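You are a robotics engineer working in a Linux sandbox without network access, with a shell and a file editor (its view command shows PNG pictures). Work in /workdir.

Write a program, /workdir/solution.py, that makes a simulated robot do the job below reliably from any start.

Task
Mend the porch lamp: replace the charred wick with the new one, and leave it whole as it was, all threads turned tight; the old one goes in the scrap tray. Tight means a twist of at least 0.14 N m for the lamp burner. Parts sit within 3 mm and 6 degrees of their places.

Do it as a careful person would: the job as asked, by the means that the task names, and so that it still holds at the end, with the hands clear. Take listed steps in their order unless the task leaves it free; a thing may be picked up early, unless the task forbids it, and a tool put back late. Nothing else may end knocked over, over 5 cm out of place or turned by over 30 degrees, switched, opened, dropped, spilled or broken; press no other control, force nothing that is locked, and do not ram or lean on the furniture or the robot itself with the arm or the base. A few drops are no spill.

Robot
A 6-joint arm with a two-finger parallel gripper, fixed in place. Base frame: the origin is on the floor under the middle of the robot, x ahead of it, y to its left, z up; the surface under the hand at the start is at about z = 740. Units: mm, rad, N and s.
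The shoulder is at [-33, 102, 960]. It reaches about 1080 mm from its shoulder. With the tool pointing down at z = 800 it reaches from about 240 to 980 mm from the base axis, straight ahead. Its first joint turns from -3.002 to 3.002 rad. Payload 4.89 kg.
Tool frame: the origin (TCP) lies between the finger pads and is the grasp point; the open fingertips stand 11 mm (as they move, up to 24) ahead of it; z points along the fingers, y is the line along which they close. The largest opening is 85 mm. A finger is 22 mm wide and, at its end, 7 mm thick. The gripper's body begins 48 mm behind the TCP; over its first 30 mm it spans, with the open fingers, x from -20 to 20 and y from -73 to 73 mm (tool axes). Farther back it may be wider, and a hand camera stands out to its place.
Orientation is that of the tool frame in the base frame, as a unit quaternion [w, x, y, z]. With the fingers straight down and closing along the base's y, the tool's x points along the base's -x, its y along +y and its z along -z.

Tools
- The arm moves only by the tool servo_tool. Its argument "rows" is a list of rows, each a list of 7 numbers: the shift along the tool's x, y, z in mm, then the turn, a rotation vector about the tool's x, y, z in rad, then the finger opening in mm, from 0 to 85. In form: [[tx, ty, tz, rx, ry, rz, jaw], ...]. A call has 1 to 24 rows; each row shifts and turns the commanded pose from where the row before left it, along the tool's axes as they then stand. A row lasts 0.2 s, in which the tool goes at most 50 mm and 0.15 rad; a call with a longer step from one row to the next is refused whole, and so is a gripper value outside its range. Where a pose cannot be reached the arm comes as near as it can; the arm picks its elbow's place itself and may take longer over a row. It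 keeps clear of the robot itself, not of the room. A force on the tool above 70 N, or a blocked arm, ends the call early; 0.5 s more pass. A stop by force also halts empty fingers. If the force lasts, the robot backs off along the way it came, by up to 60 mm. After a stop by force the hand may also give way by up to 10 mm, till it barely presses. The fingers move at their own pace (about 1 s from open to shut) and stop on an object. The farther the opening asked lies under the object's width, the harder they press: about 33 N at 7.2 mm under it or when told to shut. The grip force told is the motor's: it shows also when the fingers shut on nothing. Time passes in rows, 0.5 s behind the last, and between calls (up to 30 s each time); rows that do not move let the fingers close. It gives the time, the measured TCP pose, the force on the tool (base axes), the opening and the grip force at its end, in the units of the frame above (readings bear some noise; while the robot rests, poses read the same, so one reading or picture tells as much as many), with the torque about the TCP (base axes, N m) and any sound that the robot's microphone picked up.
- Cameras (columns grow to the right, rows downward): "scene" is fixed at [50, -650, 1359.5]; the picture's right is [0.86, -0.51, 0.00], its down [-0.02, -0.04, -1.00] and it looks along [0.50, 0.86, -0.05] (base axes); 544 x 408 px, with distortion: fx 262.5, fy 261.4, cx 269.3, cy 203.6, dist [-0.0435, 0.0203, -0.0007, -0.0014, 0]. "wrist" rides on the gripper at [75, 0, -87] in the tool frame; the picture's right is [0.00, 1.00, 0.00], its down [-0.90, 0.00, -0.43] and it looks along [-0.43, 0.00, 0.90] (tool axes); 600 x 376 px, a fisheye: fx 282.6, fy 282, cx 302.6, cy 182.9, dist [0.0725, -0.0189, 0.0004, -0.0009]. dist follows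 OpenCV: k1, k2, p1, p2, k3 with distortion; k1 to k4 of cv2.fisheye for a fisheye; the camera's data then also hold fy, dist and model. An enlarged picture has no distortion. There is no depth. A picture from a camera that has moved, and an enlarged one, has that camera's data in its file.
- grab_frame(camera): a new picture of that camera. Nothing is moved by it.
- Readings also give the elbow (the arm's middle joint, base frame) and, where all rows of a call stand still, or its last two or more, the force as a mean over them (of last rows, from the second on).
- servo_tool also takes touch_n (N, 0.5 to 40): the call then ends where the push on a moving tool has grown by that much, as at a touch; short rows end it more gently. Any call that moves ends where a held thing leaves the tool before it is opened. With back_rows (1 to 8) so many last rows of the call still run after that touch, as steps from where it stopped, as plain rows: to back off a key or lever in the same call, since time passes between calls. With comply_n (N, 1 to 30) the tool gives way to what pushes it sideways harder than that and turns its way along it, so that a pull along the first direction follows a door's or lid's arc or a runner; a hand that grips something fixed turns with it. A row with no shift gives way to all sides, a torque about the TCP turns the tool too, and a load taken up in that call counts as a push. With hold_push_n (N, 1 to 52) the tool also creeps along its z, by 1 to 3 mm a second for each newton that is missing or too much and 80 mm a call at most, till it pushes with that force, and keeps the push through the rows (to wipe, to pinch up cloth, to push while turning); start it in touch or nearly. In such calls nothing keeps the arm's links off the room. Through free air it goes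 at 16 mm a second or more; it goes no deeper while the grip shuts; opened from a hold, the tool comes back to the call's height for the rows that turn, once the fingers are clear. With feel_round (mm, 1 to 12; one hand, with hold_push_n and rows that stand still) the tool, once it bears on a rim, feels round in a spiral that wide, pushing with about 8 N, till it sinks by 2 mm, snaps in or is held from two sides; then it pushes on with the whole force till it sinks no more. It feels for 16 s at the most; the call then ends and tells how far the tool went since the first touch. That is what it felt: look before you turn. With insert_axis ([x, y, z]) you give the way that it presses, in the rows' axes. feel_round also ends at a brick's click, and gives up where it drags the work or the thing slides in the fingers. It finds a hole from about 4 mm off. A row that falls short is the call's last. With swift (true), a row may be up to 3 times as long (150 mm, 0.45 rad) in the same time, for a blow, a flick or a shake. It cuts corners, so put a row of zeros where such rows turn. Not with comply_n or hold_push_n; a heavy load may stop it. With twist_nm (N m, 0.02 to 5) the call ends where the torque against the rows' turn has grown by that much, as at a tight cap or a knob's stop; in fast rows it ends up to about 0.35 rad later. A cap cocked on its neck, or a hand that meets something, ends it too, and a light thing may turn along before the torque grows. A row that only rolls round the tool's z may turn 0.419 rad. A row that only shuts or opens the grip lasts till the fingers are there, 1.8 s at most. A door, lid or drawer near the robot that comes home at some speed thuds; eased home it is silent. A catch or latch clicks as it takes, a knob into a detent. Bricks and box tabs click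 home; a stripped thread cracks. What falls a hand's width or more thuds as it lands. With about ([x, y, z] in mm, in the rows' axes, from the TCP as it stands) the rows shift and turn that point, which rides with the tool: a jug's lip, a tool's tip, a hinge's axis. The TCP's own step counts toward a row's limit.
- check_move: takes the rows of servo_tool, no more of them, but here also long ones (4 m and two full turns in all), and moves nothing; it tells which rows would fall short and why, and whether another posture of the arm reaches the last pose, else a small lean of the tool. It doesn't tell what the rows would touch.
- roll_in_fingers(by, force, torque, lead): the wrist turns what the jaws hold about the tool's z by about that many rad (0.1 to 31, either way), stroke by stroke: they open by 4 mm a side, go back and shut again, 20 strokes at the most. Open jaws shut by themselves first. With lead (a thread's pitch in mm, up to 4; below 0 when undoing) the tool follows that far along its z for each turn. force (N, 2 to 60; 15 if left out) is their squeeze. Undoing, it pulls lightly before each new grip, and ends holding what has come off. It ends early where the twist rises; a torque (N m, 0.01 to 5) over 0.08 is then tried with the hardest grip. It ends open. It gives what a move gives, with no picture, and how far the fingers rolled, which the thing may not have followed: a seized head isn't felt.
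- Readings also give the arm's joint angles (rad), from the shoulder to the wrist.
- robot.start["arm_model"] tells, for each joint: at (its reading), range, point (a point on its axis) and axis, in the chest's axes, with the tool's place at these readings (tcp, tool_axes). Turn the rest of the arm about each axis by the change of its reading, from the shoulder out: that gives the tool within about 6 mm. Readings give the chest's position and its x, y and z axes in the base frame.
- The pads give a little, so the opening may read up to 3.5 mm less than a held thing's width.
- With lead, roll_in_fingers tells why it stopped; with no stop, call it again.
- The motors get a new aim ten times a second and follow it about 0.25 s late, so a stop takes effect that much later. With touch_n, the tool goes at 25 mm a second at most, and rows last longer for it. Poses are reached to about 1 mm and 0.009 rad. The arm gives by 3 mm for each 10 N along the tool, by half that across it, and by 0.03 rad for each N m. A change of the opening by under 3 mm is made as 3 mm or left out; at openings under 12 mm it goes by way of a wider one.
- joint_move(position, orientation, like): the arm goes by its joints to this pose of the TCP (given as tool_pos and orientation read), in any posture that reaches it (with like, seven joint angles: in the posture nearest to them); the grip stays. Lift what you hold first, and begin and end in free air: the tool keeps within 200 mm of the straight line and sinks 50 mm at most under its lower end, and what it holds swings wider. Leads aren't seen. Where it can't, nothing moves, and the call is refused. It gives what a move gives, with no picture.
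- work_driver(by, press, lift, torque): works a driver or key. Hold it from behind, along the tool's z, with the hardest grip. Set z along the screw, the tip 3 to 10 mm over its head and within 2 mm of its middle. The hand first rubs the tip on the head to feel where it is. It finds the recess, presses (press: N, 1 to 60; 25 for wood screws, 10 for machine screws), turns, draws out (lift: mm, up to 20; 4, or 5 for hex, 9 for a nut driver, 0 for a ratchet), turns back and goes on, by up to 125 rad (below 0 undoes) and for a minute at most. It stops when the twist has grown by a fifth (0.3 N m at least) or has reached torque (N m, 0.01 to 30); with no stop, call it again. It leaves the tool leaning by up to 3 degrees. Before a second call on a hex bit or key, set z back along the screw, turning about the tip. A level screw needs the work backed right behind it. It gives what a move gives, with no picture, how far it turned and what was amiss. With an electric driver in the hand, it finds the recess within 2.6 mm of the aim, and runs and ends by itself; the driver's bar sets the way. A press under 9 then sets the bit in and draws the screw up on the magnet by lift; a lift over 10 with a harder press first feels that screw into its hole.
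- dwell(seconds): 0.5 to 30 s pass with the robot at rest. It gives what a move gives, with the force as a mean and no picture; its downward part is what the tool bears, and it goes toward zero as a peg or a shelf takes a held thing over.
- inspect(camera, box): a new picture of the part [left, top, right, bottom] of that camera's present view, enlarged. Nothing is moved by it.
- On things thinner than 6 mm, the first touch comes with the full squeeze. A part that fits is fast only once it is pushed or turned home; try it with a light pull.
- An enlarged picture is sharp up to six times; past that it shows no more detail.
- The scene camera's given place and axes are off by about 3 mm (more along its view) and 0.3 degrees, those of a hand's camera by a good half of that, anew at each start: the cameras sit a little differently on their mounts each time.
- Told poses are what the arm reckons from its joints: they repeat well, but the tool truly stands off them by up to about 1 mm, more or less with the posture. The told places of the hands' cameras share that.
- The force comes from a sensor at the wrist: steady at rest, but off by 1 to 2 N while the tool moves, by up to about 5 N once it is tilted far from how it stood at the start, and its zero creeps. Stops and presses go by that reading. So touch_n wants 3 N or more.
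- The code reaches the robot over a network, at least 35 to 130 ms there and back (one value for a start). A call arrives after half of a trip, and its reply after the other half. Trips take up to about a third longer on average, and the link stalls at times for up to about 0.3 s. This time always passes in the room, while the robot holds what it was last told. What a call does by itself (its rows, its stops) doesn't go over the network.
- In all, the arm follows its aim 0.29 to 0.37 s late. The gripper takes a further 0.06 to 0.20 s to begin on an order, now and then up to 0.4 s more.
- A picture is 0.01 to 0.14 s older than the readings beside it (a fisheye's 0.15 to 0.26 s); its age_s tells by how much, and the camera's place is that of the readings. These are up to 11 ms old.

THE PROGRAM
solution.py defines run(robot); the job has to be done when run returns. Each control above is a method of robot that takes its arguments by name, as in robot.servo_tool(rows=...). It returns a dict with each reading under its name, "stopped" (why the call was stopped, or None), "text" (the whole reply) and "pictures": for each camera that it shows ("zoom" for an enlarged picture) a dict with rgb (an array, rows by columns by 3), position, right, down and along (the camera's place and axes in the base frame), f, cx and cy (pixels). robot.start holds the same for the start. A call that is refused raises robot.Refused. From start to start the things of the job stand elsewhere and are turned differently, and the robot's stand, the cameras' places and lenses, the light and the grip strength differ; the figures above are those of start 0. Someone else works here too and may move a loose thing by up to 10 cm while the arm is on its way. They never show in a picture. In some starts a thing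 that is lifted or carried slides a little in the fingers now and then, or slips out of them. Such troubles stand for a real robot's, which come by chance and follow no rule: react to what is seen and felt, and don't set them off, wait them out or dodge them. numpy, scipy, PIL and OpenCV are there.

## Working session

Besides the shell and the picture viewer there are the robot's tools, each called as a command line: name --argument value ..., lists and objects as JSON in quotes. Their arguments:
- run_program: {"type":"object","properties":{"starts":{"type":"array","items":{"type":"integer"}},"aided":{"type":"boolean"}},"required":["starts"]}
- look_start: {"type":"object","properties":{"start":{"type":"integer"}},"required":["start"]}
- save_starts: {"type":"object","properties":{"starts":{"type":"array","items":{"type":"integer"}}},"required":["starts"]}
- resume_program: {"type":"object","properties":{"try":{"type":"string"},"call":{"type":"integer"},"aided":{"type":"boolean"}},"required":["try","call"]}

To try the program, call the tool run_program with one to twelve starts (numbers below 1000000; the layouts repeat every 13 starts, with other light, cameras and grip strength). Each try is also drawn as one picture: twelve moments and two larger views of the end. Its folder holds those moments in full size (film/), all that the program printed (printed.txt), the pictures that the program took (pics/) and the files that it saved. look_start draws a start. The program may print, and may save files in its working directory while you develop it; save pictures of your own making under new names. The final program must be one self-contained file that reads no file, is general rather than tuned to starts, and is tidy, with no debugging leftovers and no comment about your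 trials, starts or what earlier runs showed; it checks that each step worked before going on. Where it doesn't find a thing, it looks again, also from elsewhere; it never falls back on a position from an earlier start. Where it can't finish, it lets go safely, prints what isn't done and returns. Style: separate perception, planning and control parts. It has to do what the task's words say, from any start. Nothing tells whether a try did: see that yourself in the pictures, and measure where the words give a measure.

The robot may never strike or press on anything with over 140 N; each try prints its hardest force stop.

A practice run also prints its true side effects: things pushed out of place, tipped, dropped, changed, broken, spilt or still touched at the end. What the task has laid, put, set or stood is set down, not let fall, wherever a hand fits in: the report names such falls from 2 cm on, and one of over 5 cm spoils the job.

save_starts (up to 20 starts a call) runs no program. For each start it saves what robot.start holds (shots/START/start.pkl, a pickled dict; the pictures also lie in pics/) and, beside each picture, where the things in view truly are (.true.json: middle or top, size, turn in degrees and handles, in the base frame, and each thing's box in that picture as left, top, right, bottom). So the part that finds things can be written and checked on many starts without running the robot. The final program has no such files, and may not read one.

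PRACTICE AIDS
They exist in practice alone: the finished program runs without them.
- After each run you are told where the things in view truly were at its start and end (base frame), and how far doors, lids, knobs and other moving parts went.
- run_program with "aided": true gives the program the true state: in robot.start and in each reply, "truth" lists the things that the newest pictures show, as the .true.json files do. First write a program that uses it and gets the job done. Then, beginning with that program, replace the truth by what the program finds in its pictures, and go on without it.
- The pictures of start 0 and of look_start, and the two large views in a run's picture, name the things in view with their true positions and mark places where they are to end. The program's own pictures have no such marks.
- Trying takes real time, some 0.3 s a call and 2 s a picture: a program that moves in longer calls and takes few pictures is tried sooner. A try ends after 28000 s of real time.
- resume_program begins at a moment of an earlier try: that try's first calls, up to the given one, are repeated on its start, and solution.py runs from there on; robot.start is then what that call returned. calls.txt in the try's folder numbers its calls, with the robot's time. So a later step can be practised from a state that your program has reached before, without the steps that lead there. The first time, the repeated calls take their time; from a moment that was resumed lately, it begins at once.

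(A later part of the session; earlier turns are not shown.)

View /workdir/pics/w0.png

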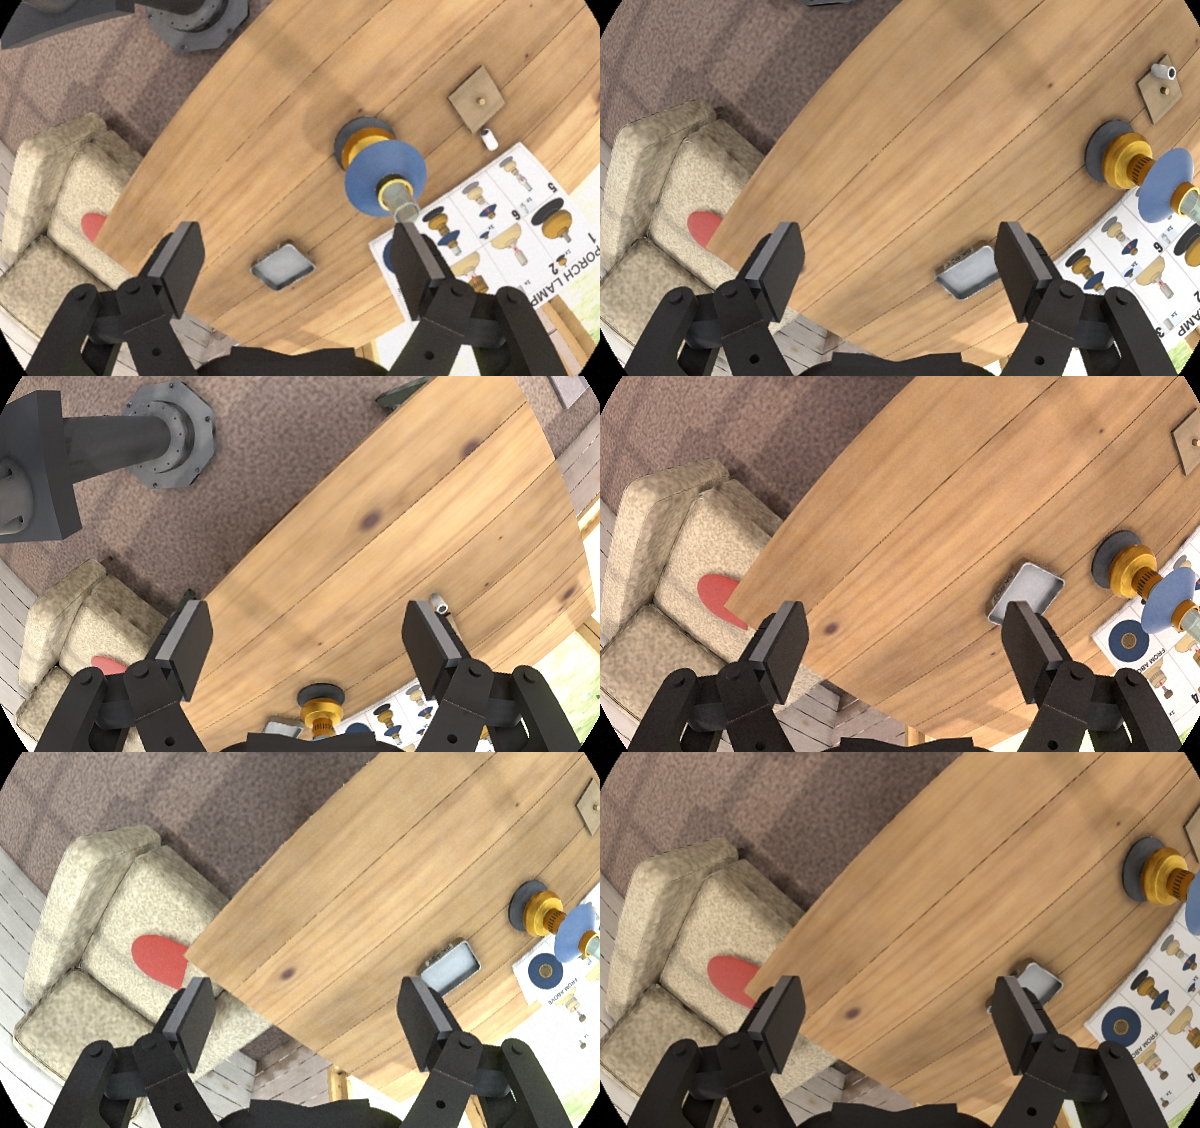

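View /workdir/pics/w1.png

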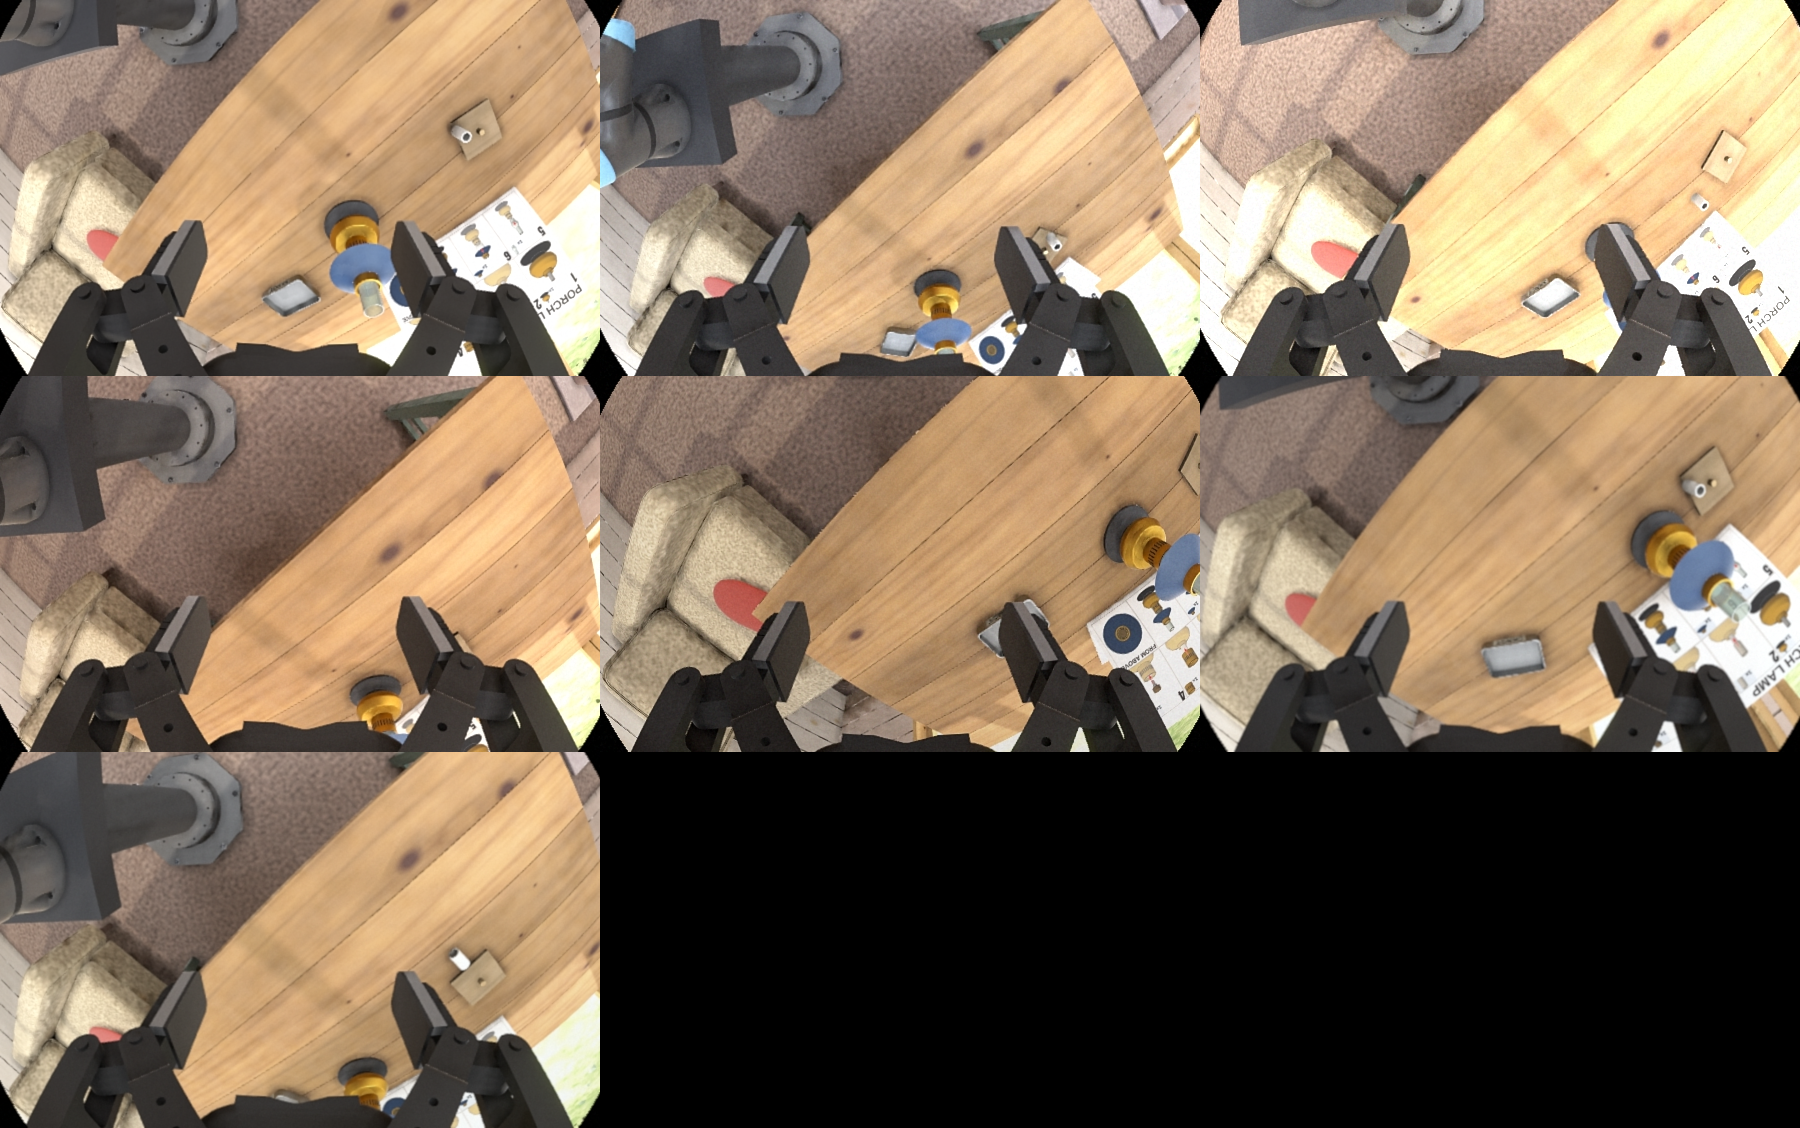

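View /workdir/pics/s.png

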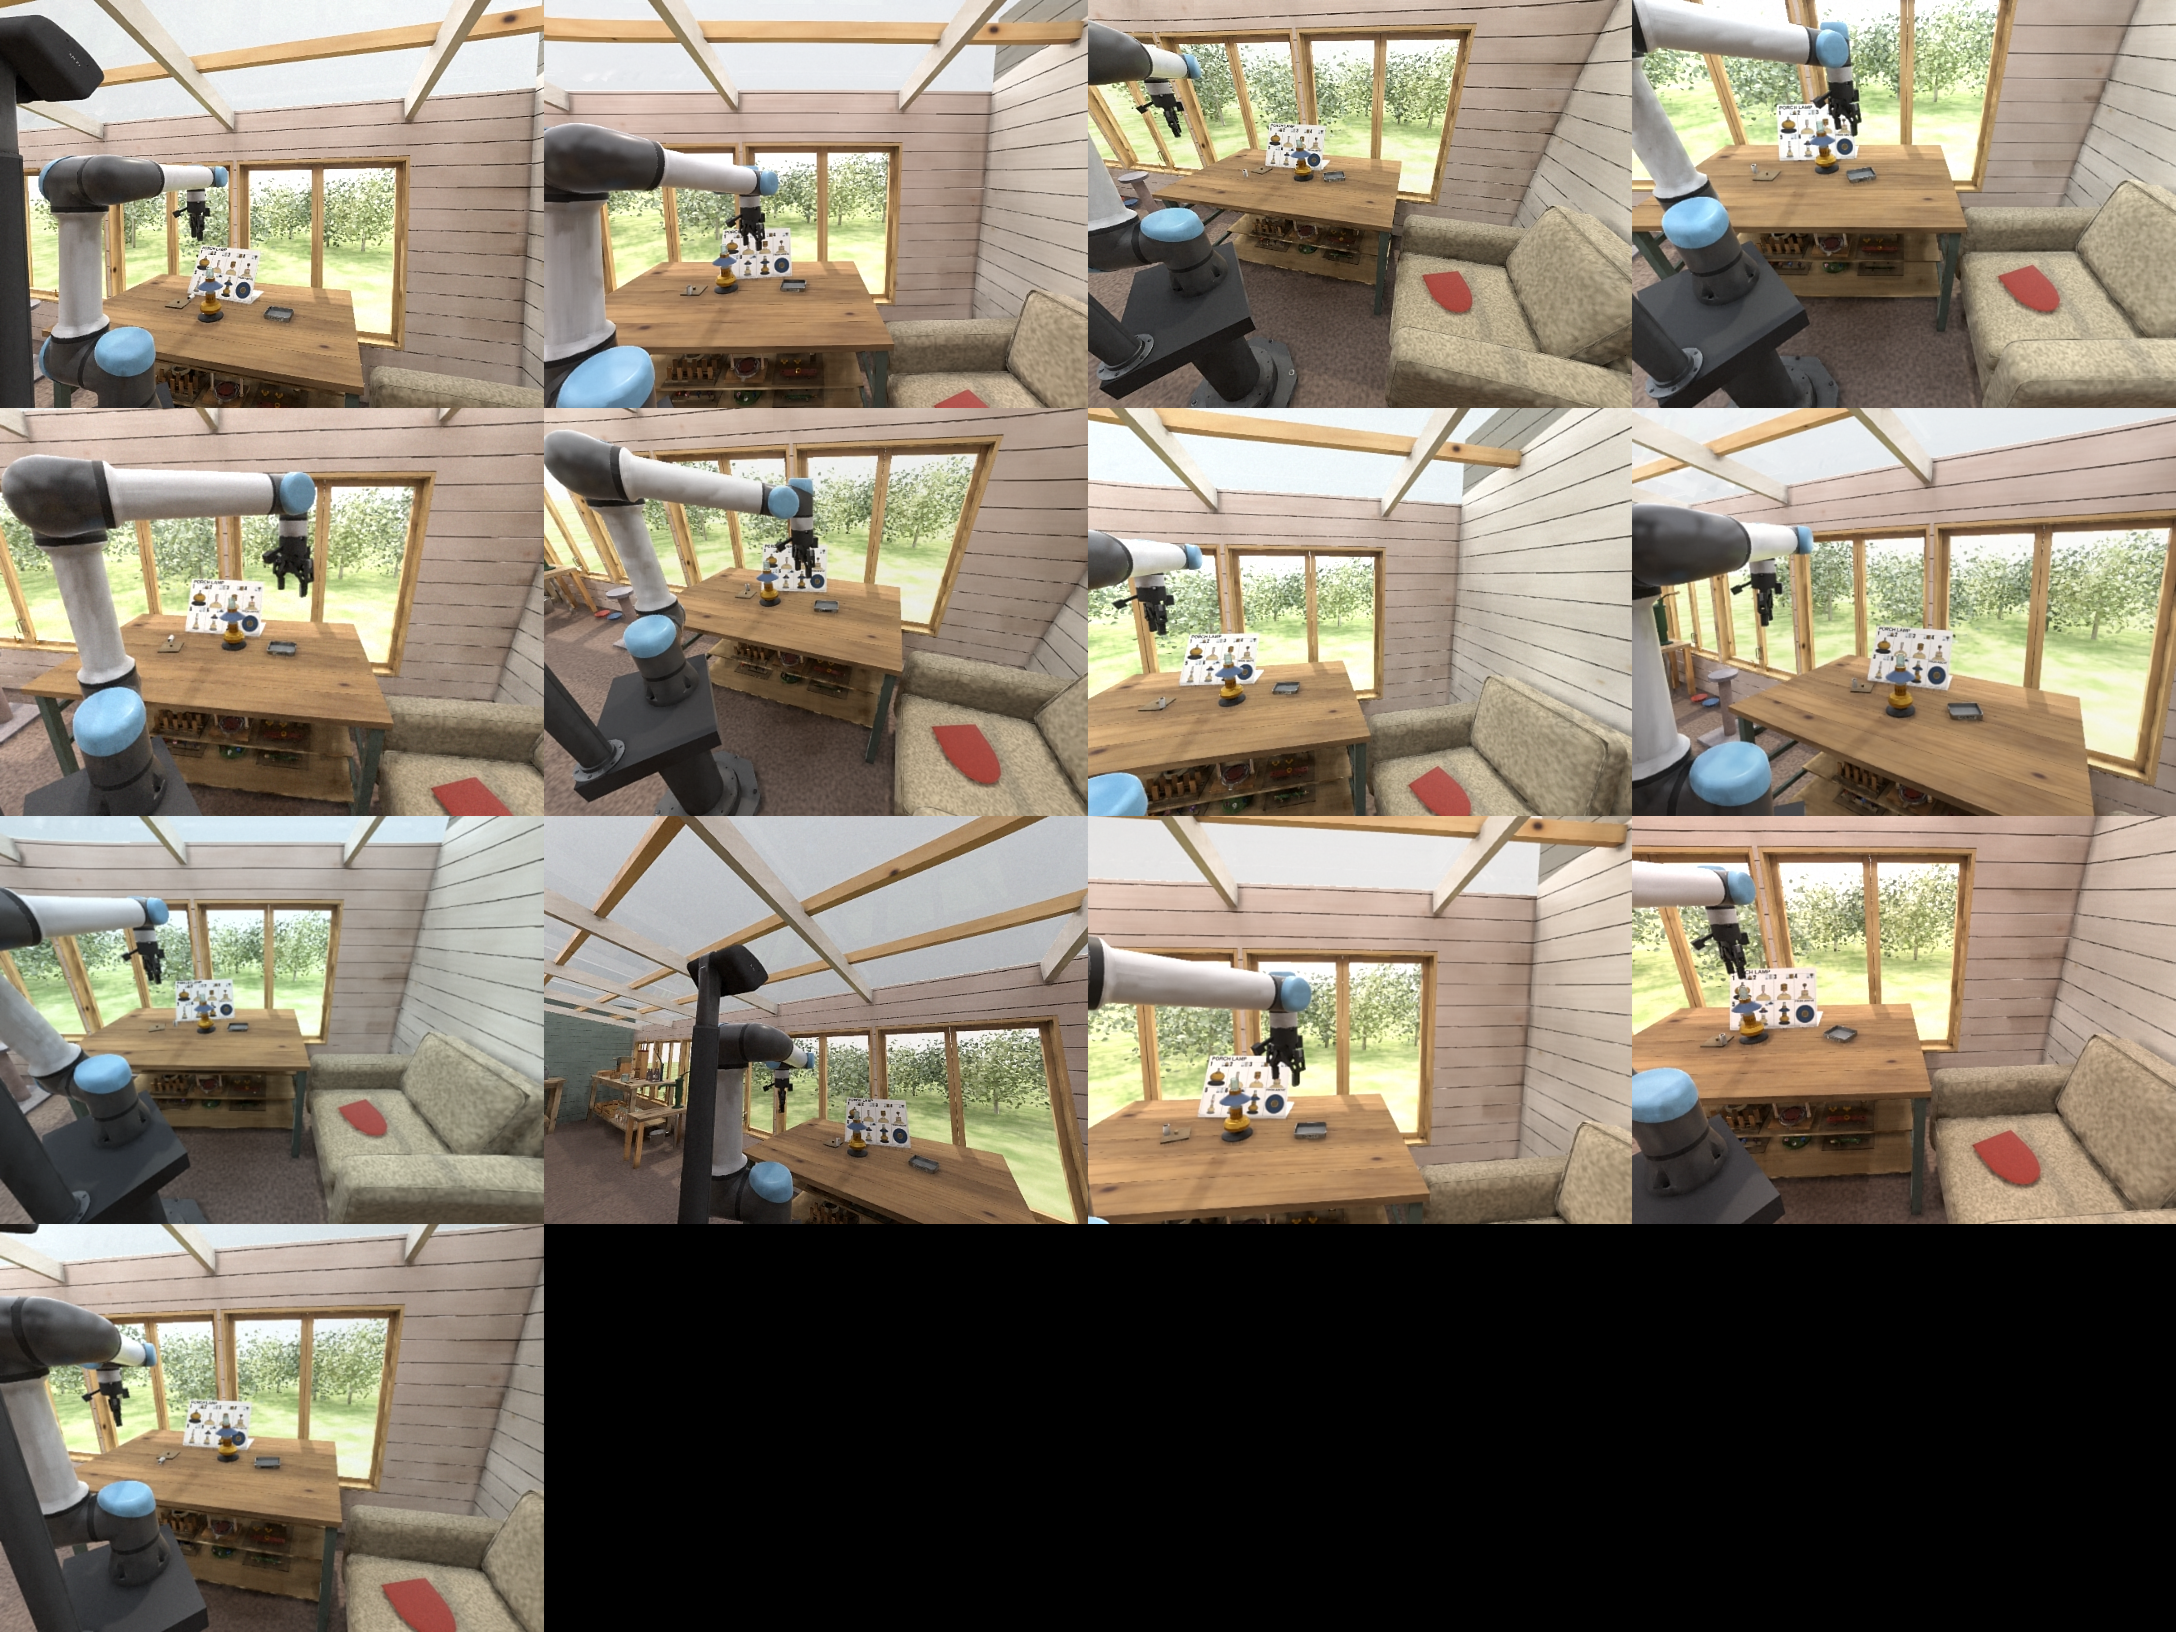

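```bash
mkdir -p /workdir/dev && cd /workdir && cat > dev/base.py <<'EOF'
import numpy as np, cv2, pickle
from scipy.spatial.transform import Rotation as Rot

def quat_R(q):
    return Rot.from_quat([q[1], q[2], q[3], q[0]]).as_matrix()

def down_R(yaw, pitch=0.0):
    """Fingers down; the hand camera lies opposite to the heading yaw. pitch leans the fingers toward the heading."""
    R0 = np.array([[-1., 0, 0], [0, 1, 0], [0, 0, -1]])
    return Rot.from_euler('z', yaw).as_matrix() @ Rot.from_euler('y', -pitch).as_matrix() @ R0

class Arm:
    def __init__(s, robot):
        s.r = robot; s.take(robot.start); s.jaw = 85.0
        s.cp = s.p.copy(); s.cR = s.R.copy()
    def take(s, o):
        s.o = o; s.p = np.array(o['tool_pos'], float); s.R = quat_R(o['orientation'])
        return o
    def rows_to(s, p, R, jaw, step=45, rstep=0.14, p0=None, R0=None):
        p0 = s.p if p0 is None else p0; R0 = s.R if R0 is None else R0
        rv = Rot.from_matrix(R0.T @ R).as_rotvec()
        n = max(1, int(np.ceil(np.linalg.norm(p - p0) / step)), int(np.ceil(np.linalg.norm(rv) / rstep)))
        rows = []; Rc = R0
        for i in range(n):
            rows.append(list(Rc.T @ (p - p0) / n) + list(rv / n) + [jaw])
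            Rc = Rc @ Rot.from_rotvec(rv / n).as_matrix()
        return [[float(x) for x in r] for r in rows]
    def go(s, p, R=None, jaw=None, step=45, **kw):
        p = np.array(p, float); R = s.R if R is None else R
        if jaw is not None: s.jaw = jaw
        rows = s.rows_to(p, R, s.jaw, step)
        while rows:
            o = s.take(s.r.servo_tool(rows=rows[:24], **kw)); rows = rows[24:]
            if o['stopped']: break
        return o
    def rel(s, rows, **kw):
        s.jaw = rows[-1][6]
        return s.take(s.r.servo_tool(rows=[[float(x) for x in r] for r in rows], **kw))

def show(o, tag=''):
    print('==', tag, o['text'].replace('\n', ' | ')[:900])

def save(name, o):
    pickle.dump(o, open(name + '.pkl', 'wb'))
EOF
cat dev/base.py > solution.py; cat >> solution.py <<'EOF'

def run(robot):
    a = Arm(robot)
    T = {t['name']: t for t in robot.start['truth']} if isinstance(robot.start['truth'], list) else robot.start['truth']
    print(robot.start['truth'])
    L = np.array([437., 567, 740])
    yaw = np.radians(48)
    h = np.array([np.cos(yaw), np.sin(yaw), 0]); l = np.array([-h[1], h[0], 0])
    o = a.go(L + [0, 0, 400] , down_R(yaw, 0.9)); show(o); print(o.keys(), o['pictures'].keys())
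    o = robot.grab_frame(camera='wrist'); show(o)
    for box in ([150, 0, 450, 190], [150, 100, 450, 290]):
        o = robot.inspect(camera='wrist', box=box); show(o); print({k: (v if k != 'rgb' else v.shape) for k, v in o['pictures']['zoom'].items()})
    o = a.go(L - 150 * h + [0, 0, 400], down_R(yaw, 0.9)); show(o)
    o = a.go(L - 150 * h + [0, 0, 170], down_R(yaw, 1.3)); show(o)
    o = robot.grab_frame(camera='wrist')
    for box in ([200, 0, 400, 190], [200, 100, 400, 290]):
        o = robot.inspect(camera='wrist', box=box); show(o)
    o = robot.inspect(camera='scene', box=[170, 240, 270, 330])
EOF
```

```text
(no output)
```

run_program --starts '[0]' --aided true

```text
start 0: the program ran to its end; ended at 6 s after 10 calls; force stops 0; side effects: none; picture: runs/002_start0/film.png
truly, at the start (base frame, mm): lamp font middle [437.0, 567.0, 798.0], turned 22.0 degrees; new wick middle [407.0, 835.0, 751.0], turned 136.0 degrees; glass chimney middle [437.0, 567.0, 920.0], turned 22.0 degrees; enamel shade middle [437.0, 567.0, 916.0], turned 22.0 degrees; lamp burner middle [437.0, 567.0, 841.0], turned 22.0 degrees; scrap tray inside top [726.0, 400.0, 744.0], turned -50.0 degrees
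truly, at the end (base frame, mm): lamp font middle [437.0, 567.0, 798.0], turned 22.0 degrees; new wick middle [407.0, 835.0, 751.0], turned 136.0 degrees; flame spreader middle [437.0, 567.0, 858.0], turned 22.0 degrees; glass chimney middle [437.0, 567.0, 920.0], turned 22.0 degrees; enamel shade middle [437.0, 567.0, 916.0], turned 22.0 degrees; lamp burner middle [437.0, 567.0, 841.0], turned 22.0 degrees; charred wick middle [437.0, 567.0, 839.0], turned 22.0 degrees; scrap tray inside top [726.0, 400.0, 744.0], turned -50.0 degrees; wick board middle [329.0, 792.0, 751.0], turned -44.0 degrees; scrap tray middle [726.0, 400.0, 752.0], turned -50.0 degrees
': 22.0, 'tilt': 0, 'foot_top_z': [818.0, 863.0]}, {'name': 'scrap tray inside', 'top': [726.0, 400.0, 744.0], 'size': [116.0, 86.0], 'yaw': -50.0}]
==  time: 2.4 | tool_pos: [436.5, 567.5, 1140.2] | orientation: [0.398, -0.366, 0.823, 0.174] | wrist_force: [1.8, 2.6, 0.2] | moment: [-0.31, 0.21, -0.08] | finger_gap: 85.3 | gripper_force: 0.1 | joint angles: [0.77, 0.141, 0.0, 1.873, 2.911, 1.522, -0.045] | elbow: [98.0, 46.9, 1380.9] | joints allow a turn about the tool's z of: [2.967, -2.967] | chest position: [-0.1, -0.1, 960.0] | chest axes: [[1.0, 0.0, 0.0], [0.0, 1.0, 0.0], [0.0, 0.0, 1.0]]
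dict_keys(['stopped', 'text', 'time', 'tool_pos', 'orientation', 'wrist_force', 'moment', 'finger_gap', 'gripper_force', 'joint angles', 'elbow', "joints allow a turn about the tool's z of", 'chest position', 'chest axes', 'truth', 'pictures']) dict_keys([])
==  taken
==  1.61 times; it has an f, cx and cy of its own
{'position': array([ 360.1,  480.9, 1136. ]), 'right': array([-0.7409,  0.6717, -0.0038]), 'down': array([0.1491, 0.1699, 0.9741]), 'along': array([ 0.6549,  0.7211, -0.226 ]), 'f': 454.0, 'cx': 306.1, 'cy': 477.5, 'age_s': 0.195, 'rgb': (600, 600, 3)}
==  1.77 times; it has an f, cx and cy of its own
{'position': array([ 360.1,  480.9, 1136. ]), 'right': array([-0.7408,  0.6718, -0.0035]), 'down': array([0.1492, 0.1696, 0.9741]), 'along': array([ 0.6549,  0.7211, -0.2259]), 'f': 499.8, 'cx': 305.9, 'cy': 273.9, 'age_s': 0.198, 'rgb': (600, 600, 3)}
==  time: 4.0 | tool_pos: [337.2, 455.0, 1138.6] | orientation: [0.398, -0.364, 0.823, 0.18] | wrist_force: [2.0, 2.7, 0.5] | moment: [-0.37, 0.26, -0.07] | finger_gap: 85.3 | gripper_force: 0.1 | joint angles: [0.726, -0.232, 0.0, 2.232, 2.901, 1.482, -0.063] | elbow: [-18.2, -60.0, 1373.9] | joints allow a turn about the tool's z of: [2.967, -2.967] | chest position: [-0.1, -0.1, 960.0] | chest axes: [[1.0, 0.0, 0.0], [0.0, 1.0, 0.0], [0.0, 0.0, 1.0]]
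==  time: 5.9 | tool_pos: [335.9, 454.6, 910.8] | orientation: [0.55, -0.328, 0.727, 0.247] | wrist_force: [2.9, 3.4, 1.2] | moment: [-0.32, 0.24, -0.04] | finger_gap: 85.3 | gripper_force: 0.0 | joint angles: [0.707, 0.754, 0.0, 2.499, 4.548, 1.438, -0.038] | elbow: [277.0, 195.2, 1269.9] | joints allow a turn about the tool's z of: [2.967, -2.967] | chest position: [-0.1, -0.0, 960.0] | chest axes: [[1.0, 0.0, 0.0], [0.0, 1.0, -0.0001], [0.0, 0.0001, 1.0]]
==  2.55 times; it has an f, cx and cy of its own
==  2.78 times; it has an f, cx and cy of its own
```

```bash
cd /workdir; ls -R runs/002_start0; cat runs/002_start0/calls.txt; head -c 1500 runs/002_start0/printed.txt
```

```text
runs/002_start0:
calls.txt
film
film.png
pics
printed.txt
solution.py

runs/002_start0/film:
00_0s.png
01_0s.png
02_0s.png
03_6s.png
04_6s.png
05_6s.png
06_6s.png
07_6s.png
08_6s.png
09_6s.png
10_6s.png
11_6s.png

runs/002_start0/pics:
000_scene.json
000_scene.png
000_wrist.json
000_wrist.png
002_wrist.json
002_wrist.png
003_zoom.json
003_zoom.png
004_zoom.json
004_zoom.png
008_wrist.json
008_wrist.png
009_zoom.json
009_zoom.png
010_zoom.json
010_zoom.png
011_zoom.json
011_zoom.png
1 2.4 s servo_tool
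2 2.5 s grab_frame
3 2.5 s inspect
4 2.6 s inspect
5 4.0 s servo_tool
6 5.9 s servo_tool
7 5.9 s grab_frame
8 6.0 s inspect
9 6.0 s inspect
10 6.1 s inspect
[{'name': 'lamp font', 'centre': [437.0, 567.0, 798.0], 'size': [124.0, 124.0, 116.0], 'yaw': 22.0, 'tilt': 0, 'foot_top_z': [740.0, 856.0]}, {'name': 'new wick', 'centre': [407.0, 835.0, 751.0], 'size': [21.0, 21.0, 42.0], 'yaw': 136.0, 'tilt': 90, 'foot_top_z': [736.0, 766.0]}, {'name': 'glass chimney', 'centre': [437.0, 567.0, 920.0], 'size': [56.0, 53.0, 135.0], 'yaw': 22.0, 'tilt': 0, 'foot_top_z': [852.0, 987.0]}, {'name': 'enamel shade', 'centre': [437.0, 567.0, 916.0], 'size': [124.0, 118.0, 48.0], 'yaw': 22.0, 'tilt': 0, 'foot_top_z': [891.0, 940.0]}, {'name': 'lamp burner', 'centre': [437.0, 567.0, 841.0], 'size': [47.0, 49.0, 45.0], 'yaw': 22.0, 'tilt': 0, 'foot_top_z': [818.0, 863.0]}, {'name': 'scrap tray inside', 'top': [726.0, 400.0, 744.0], 'size': [116.0, 86.0], 'yaw': -50.0}]
==  time: 2.4 | tool_pos: [436.5, 567.5, 1140.2] | orientation: [0.398, -0.366, 0.823, 0.174] | wrist_force: [1.8, 2.6, 0.2] | moment: [-0.31, 0.21, -0.08] | finger_gap: 85.3 | gripper_force: 0.1 | joint angles: [0.77, 0.141, 0.0, 1.873, 2.911, 1.522, -0.045] | elbow: [98.0, 46.9, 1380.9] | joints allow a turn about the tool's z of: [2.967, -2.967] | chest position: [-0.1, -0.1, 960.0] | chest axes: [[1.0, 0.0, 0.0], [0.0, 1.0, 0.0], [0.0, 0.0, 1.0]]
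dict_keys(['stopped', 'text', 'time', 'tool_pos', 'orientation', 'wrist_force', 'moment', 'finger_gap', 'gripper_force', 'joint angles', 'elbow', "joints allow a turn about the tool's z of", 'chest position', 'chest axes', 'truth', 'picture
```

View /workdir/runs/002_start0/film.png

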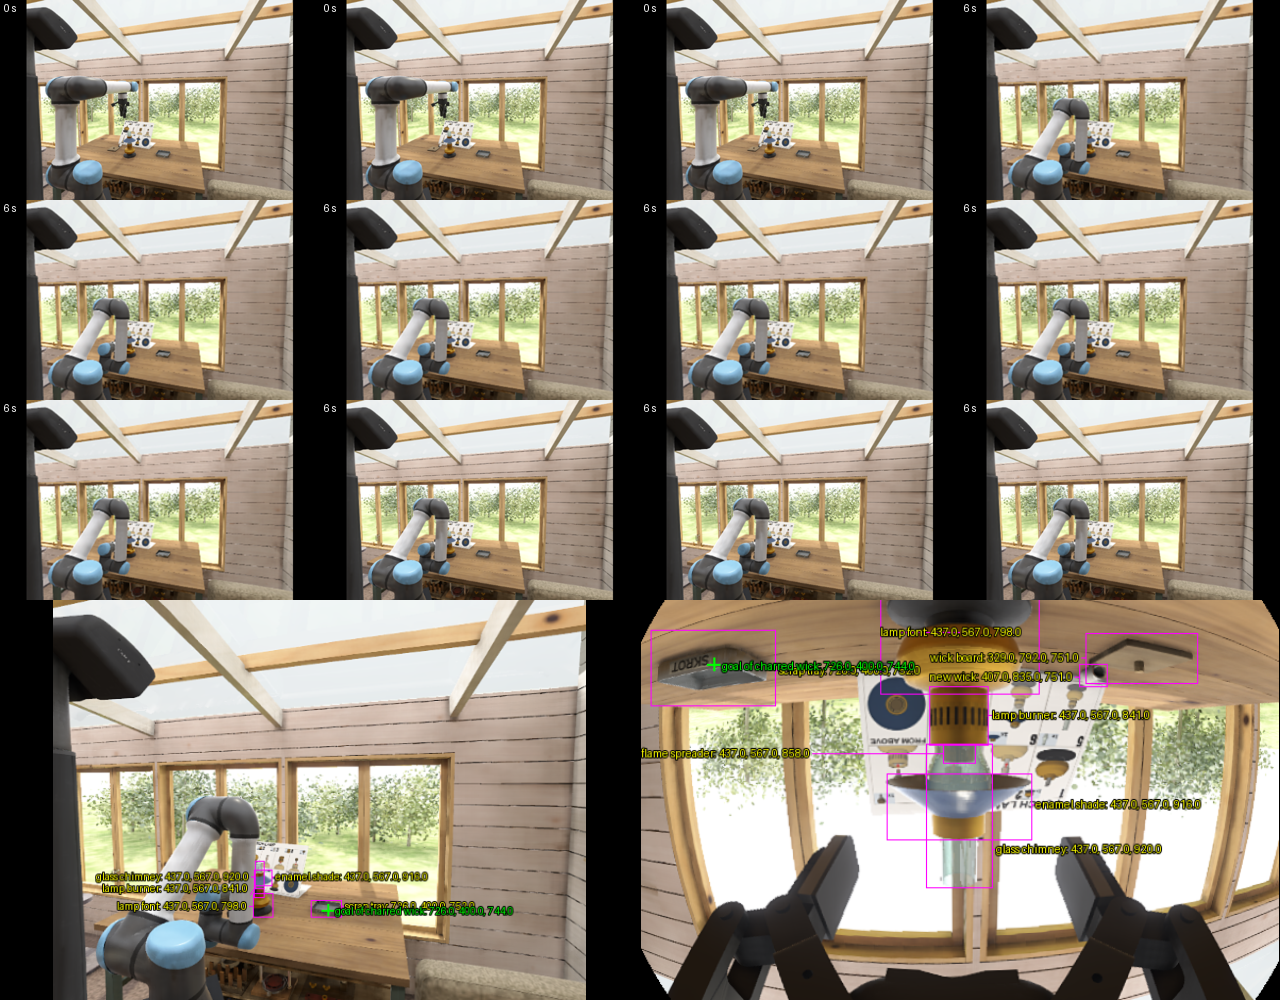

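```bash
cd /workdir; cat > dev/cat.py <<'EOF'
import sys, cv2, numpy as np
# usage: cat.py out ncols rot files...
out, n, rot = sys.argv[1], int(sys.argv[2]), int(sys.argv[3])
ims = [cv2.imread(f) for f in sys.argv[4:]]
if rot: ims = [i[::-1, ::-1] for i in ims]
H = max(i.shape[0] for i in ims); W = max(i.shape[1] for i in ims)
res = []
for f, i in zip(sys.argv[4:], ims):
    c = np.zeros((H, W, 3), np.uint8); c[:i.shape[0], :i.shape[1]] = i
    cv2.putText(c, f.split('/')[-1][:-4], (4, 14), 0, 0.45, (0, 0, 255), 1); res.append(c)
res += [np.zeros((H, W, 3), np.uint8)] * ((-len(res)) % n)
cv2.imwrite(out, np.vstack([np.hstack(res[i:i + n]) for i in range(0, len(res), n)]))
EOF
P=runs/002_start0/pics; python3 dev/cat.py pics/a.png 3 1 $P/002_wrist.png $P/003_zoom.png $P/004_zoom.png $P/008_wrist.png $P/009_zoom.png $P/010_zoom.png; cat $P/003_zoom.json
```

```text
{"position": [360.1, 480.9, 1136.0], "right": [-0.7409, 0.6717, -0.0038], "down": [0.1491, 0.1699, 0.9741], "along": [0.6549, 0.7211, -0.226], "f": 454.0, "cx": 306.1, "cy": 477.5, "age_s": 0.195}
```

View /workdir/pics/a.png

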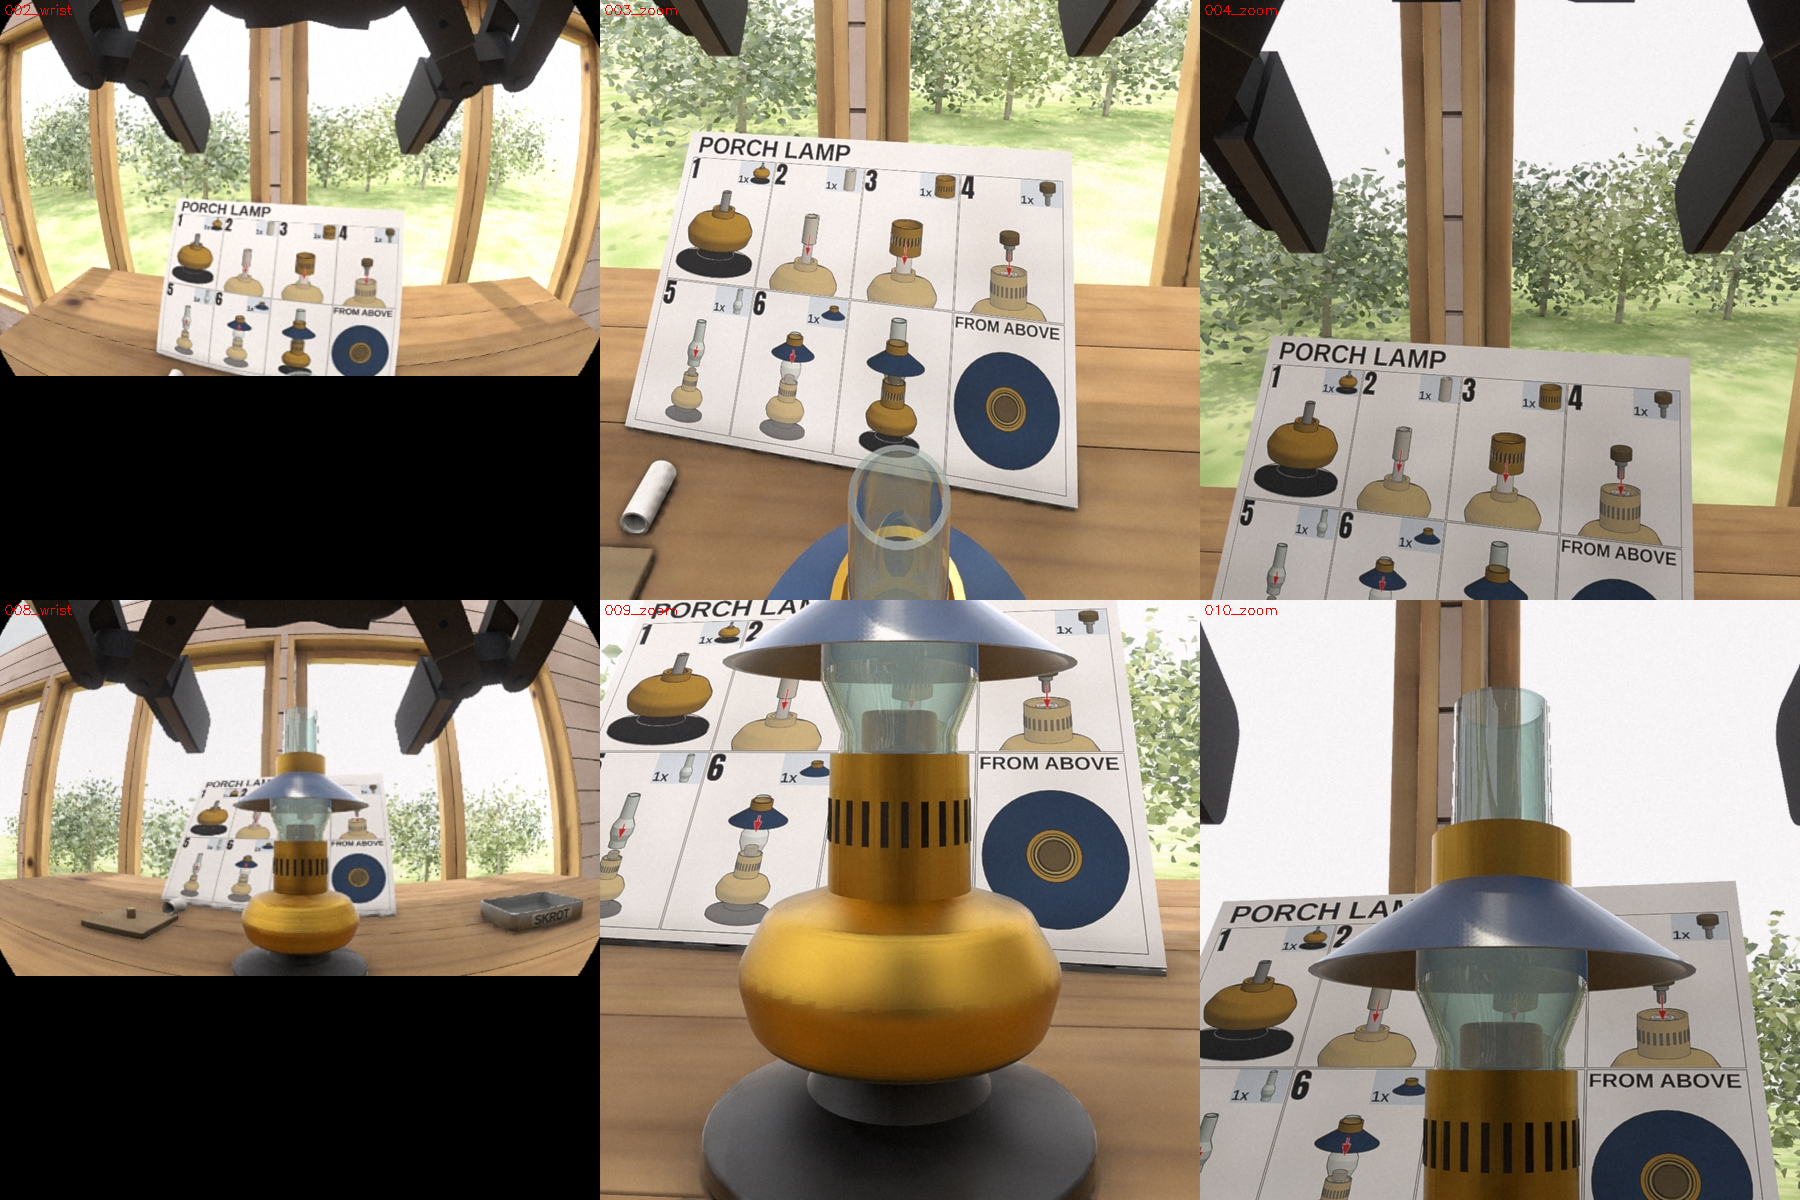

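```bash
cd /workdir; cat >> dev/base.py <<'EOF'

def project(pic, P):
    P = np.atleast_2d(np.array(P, float)) - pic['position']
    c = np.stack([P @ pic['right'], P @ pic['down'], P @ pic['along']], 1)
    if pic.get('model') == 'fisheye':
        r = np.hypot(c[:, 0], c[:, 1]); th = np.arctan2(r, c[:, 2]); k = pic['dist']
        td = th * (1 + k[0] * th**2 + k[1] * th**4 + k[2] * th**6 + k[3] * th**8)
        s = td / np.maximum(r, 1e-9)
        return np.stack([pic['f'] * c[:, 0] * s + pic['cx'], pic['fy'] * c[:, 1] * s + pic['cy']], 1)
    return np.stack([pic['f'] * c[:, 0] / c[:, 2] + pic['cx'], pic['f'] * c[:, 1] / c[:, 2] + pic['cy']], 1)

def zoom_at(a, P, half):
    o = a.r.grab_frame(camera='wrist'); pic = o['pictures']['wrist']
    u, v = project(pic, P)[0]
    h = half * pic['f'] / np.linalg.norm(np.array(P) - pic['position'])
    box = [int(max(0, u - h)), int(max(0, v - h)), int(min(600, u + h)), int(min(376, v + h))]
    z = a.r.inspect(camera='wrist', box=box)
    print('zoom', box, z['text'])
    for t in z.get('truth', []): print('    ', t)
    return z
EOF
cat dev/base.py > solution.py; cat >> solution.py <<'EOF'

def run(robot):
    a = Arm(robot)
    L = np.array([437., 567, 0])
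    yaw = np.radians(48)
    h = np.array([np.cos(yaw), np.sin(yaw), 0]); l = np.array([-h[1], h[0], 0]); Z = np.array([0, 0, 1.])
    R = down_R(yaw)
    def side():
        a.go(L - 130 * h + 1100 * Z, down_R(yaw, 0.5), 85)
        a.go(L - 130 * h + 930 * Z, down_R(yaw, 1.126))
        zoom_at(a, L + 860 * Z, 50)
        zoom_at(a, L + 930 * Z, 70)
        a.go(L - 130 * h + 1100 * Z, down_R(yaw, 0.5), 85)
    side()
    B = np.array([329., 792, 0])
    a.go(B + 1100 * Z, R); a.go(B + 850 * Z + 20 * h, R); zoom_at(a, B + 750 * Z, 70); zoom_at(a, [407, 835, 751], 40)
    a.go(B + 1100 * Z, R)
    a.go(L + 1100 * Z, R); a.go(L + 1020 * Z, R); zoom_at(a, L + 940 * Z, 70)
    show(a.go(L + 943 * Z, R, touch_n=5), 'down')
    show(a.rel([[0, 0, 0, 0, 0, 0, 55]]))
    for j in (50, 47, 44, 41):
        show(a.rel([[0, 0, 0, 0, 0, 0, j]]), j)
    robot.grab_frame(camera='wrist')
    show(a.go(L + 960 * Z, R, step=5), 'lift')
    show(a.go(L + 1070 * Z, R, step=20), 'lift')
    show(a.take(robot.dwell(seconds=0.5)))
    robot.grab_frame(camera='wrist')
    P = L - 170 * l - 80 * h
    a.go(P + 1070 * Z, R); a.go(P + 810 * Z, R)
    show(a.go(P + 780 * Z, R, step=3, touch_n=4), 'set')
    show(a.rel([[0, 0, 0, 0, 0, 0, 85]]))
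    a.go(P + 850 * Z, R); zoom_at(a, P + 760 * Z, 70)
    a.go(P + 1100 * Z, R)
    side()
    a.go(L + 1100 * Z, R); a.go(L + 1020 * Z, R); zoom_at(a, L + 940 * Z, 70)
    show(a.go(L + 970 * Z, R, touch_n=5), 'down')
    for j in (40, 36, 33, 30, 27):
        show(a.rel([[0, 0, 0, 0, 0, 0, j]]), j)
    robot.grab_frame(camera='wrist')
    show(a.go(L + 975 * Z, R, step=1), 'lift')
    show(a.go(L + 985 * Z, R, step=2), 'lift')
    show(a.go(L + 1030 * Z, R, step=10), 'lift')
    show(a.take(robot.dwell(seconds=0.5)))
    robot.grab_frame(camera='wrist')
    P = L + 130 * l - 60 * h
    a.go(P + 1030 * Z, R); a.go(P + 875 * Z, R)
    show(a.go(P + 845 * Z, R, step=3, touch_n=4), 'set')
    show(a.rel([[0, 0, 0, 0, 0, 0, 85]]))
    a.go(P + 930 * Z, R); zoom_at(a, P + 830 * Z, 70)
    a.go(P + 1100 * Z, R)
    side()
    a.go(L + 1100 * Z, R); a.go(L + 920 * Z, R); zoom_at(a, L + 860 * Z, 40)
EOF
```

```text
(no output)
```

run_program --starts '[0]' --aided true

```text
start 0: the program ran to its end; ended at 83 s after 79 calls; force stops 0; side effects: none; picture: runs/003_start0/film.png
truly, at the start (base frame, mm): lamp font middle [437.0, 567.0, 798.0], turned 22.0 degrees; new wick middle [407.0, 835.0, 751.0], turned 136.0 degrees; glass chimney middle [437.0, 567.0, 920.0], turned 22.0 degrees; enamel shade middle [437.0, 567.0, 916.0], turned 22.0 degrees; lamp burner middle [437.0, 567.0, 841.0], turned 22.0 degrees; scrap tray inside top [726.0, 400.0, 744.0], turned -50.0 degrees
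truly, at the end (base frame, mm): lamp font middle [437.0, 567.0, 798.0], turned 22.0 degrees; new wick middle [407.0, 835.0, 751.0], turned 136.0 degrees; flame spreader middle [437.0, 567.0, 858.0], turned 22.0 degrees; glass chimney middle [301.0, 609.0, 807.0], turned 22.0 degrees; enamel shade middle [511.0, 394.0, 764.0], turned 22.0 degrees; lamp burner middle [437.0, 567.0, 841.0], turned 22.0 degrees; charred wick middle [437.0, 567.0, 839.0], turned 22.0 degrees; scrap tray inside top [726.0, 400.0, 744.0], turned -50.0 degrees; wick board middle [329.0, 792.0, 751.0], turned -44.0 degrees; porch lamp leaflet middle [613.0, 821.0, 873.0], turned -52.0 degrees; scrap tray middle [726.0, 400.0, 752.0], turned -50.0 degrees
_z': [740.0, 788.0]}
     {'name': 'lamp burner', 'centre': [437.0, 567.0, 841.0], 'size': [47.0, 49.0, 45.0], 'yaw': 22.0, 'tilt': 0, 'foot_top_z': [818.0, 863.0]}
     {'name': 'charred wick', 'centre': [437.0, 567.0, 839.0], 'size': [21.0, 21.0, 42.0], 'yaw': 22.0, 'tilt': 0, 'foot_top_z': [818.0, 860.0]}
     {'name': 'scrap tray inside', 'top': [726.0, 400.0, 744.0], 'size': [116.0, 86.0], 'yaw': -50.0}
     {'name': 'wick board', 'centre': [329.0, 792.0, 751.0], 'size': [100.0, 100.0, 23.0], 'yaw': -44.0, 'tilt': 0, 'foot_top_z': [740.0, 763.0]}
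     {'name': 'scrap tray', 'centre': [726.0, 400.0, 752.0], 'size': [130.0, 100.0, 25.0], 'yaw': -50.0, 'tilt': 0, 'foot_top_z': [740.0, 765.0]}
     {'name': 'porch lamp leaflet', 'centre': [613.0, 821.0, 873.0], 'size': [420.0, 193.0, 265.0], 'yaw': -52.0, 'tilt': 0, 'foot_top_z': [740.0, 1005.0]}
zoom [236, 123, 373, 259] 4.23 times; it has an f, cx and cy of its own
     {'name': 'lamp font', 'centre': [437.0, 567.0, 798.0], 'size': [124.0, 124.0, 116.0], 'yaw': 22.0, 'tilt': 0, 'foot_top_z': [740.0, 856.0]}
     {'name': 'new wick', 'centre': [407.0, 835.0, 751.0], 'size': [21.0, 21.0, 42.0], 'yaw': 136.0, 'tilt': 90, 'foot_top_z': [736.0, 766.0]}
     {'name': 'flame spreader', 'centre': [437.0, 567.0, 858.0], 'size': [27.0, 27.0, 40.0], 'yaw': 22.0, 'tilt': 0, 'foot_top_z': [838.0, 878.0]}
     {'name': 'glass chimney', 'centre': [301.0, 609.0, 807.0], 'size': [56.0, 53.0, 135.0], 'yaw': 22.0, 'tilt': 0, 'foot_top_z': [740.0, 875.0]}
     {'name': 'enamel shade', 'centre': [511.0, 394.0, 764.0], 'size': [124.0, 118.0, 48.0], 'yaw': 22.0, 'tilt': 0, 'foot_top_z': [740.0, 788.0]}
     {'name': 'lamp burner', 'centre': [437.0, 567.0, 841.0], 'size': [47.0, 49.0, 45.0], 'yaw': 22.0, 'tilt': 0, 'foot_top_z': [818.0, 863.0]}
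     {'name': 'charred wick', 'centre': [437.0, 567.0, 839.0], 'size': [21.0, 21.0, 42.0], 'yaw': 22.0, 'tilt': 0, 'foot_top_z': [818.0, 860.0]}
     {'name': 'scrap tray inside', 'top': [726.0, 400.0, 744.0], 'size': [116.0, 86.0], 'yaw': -50.0}
     {'name': 'wick board', 'centre': [329.0, 792.0, 751.0], 'size': [100.0, 100.0, 23.0], 'yaw': -44.0, 'tilt': 0, 'foot_top_z': [740.0, 763.0]}
     {'name': 'porch lamp leaflet', 'centre': [613.0, 821.0, 873.0], 'size': [420.0, 193.0, 265.0], 'yaw': -52.0, 'tilt': 0, 'foot_top_z': [740.0, 1005.0]}
     {'name': 'scrap tray', 'centre': [726.0, 400.0, 752.0], 'size': [130.0, 100.0, 25.0], 'yaw': -50.0, 'tilt': 0, 'foot_top_z': [740.0, 765.0]}
```

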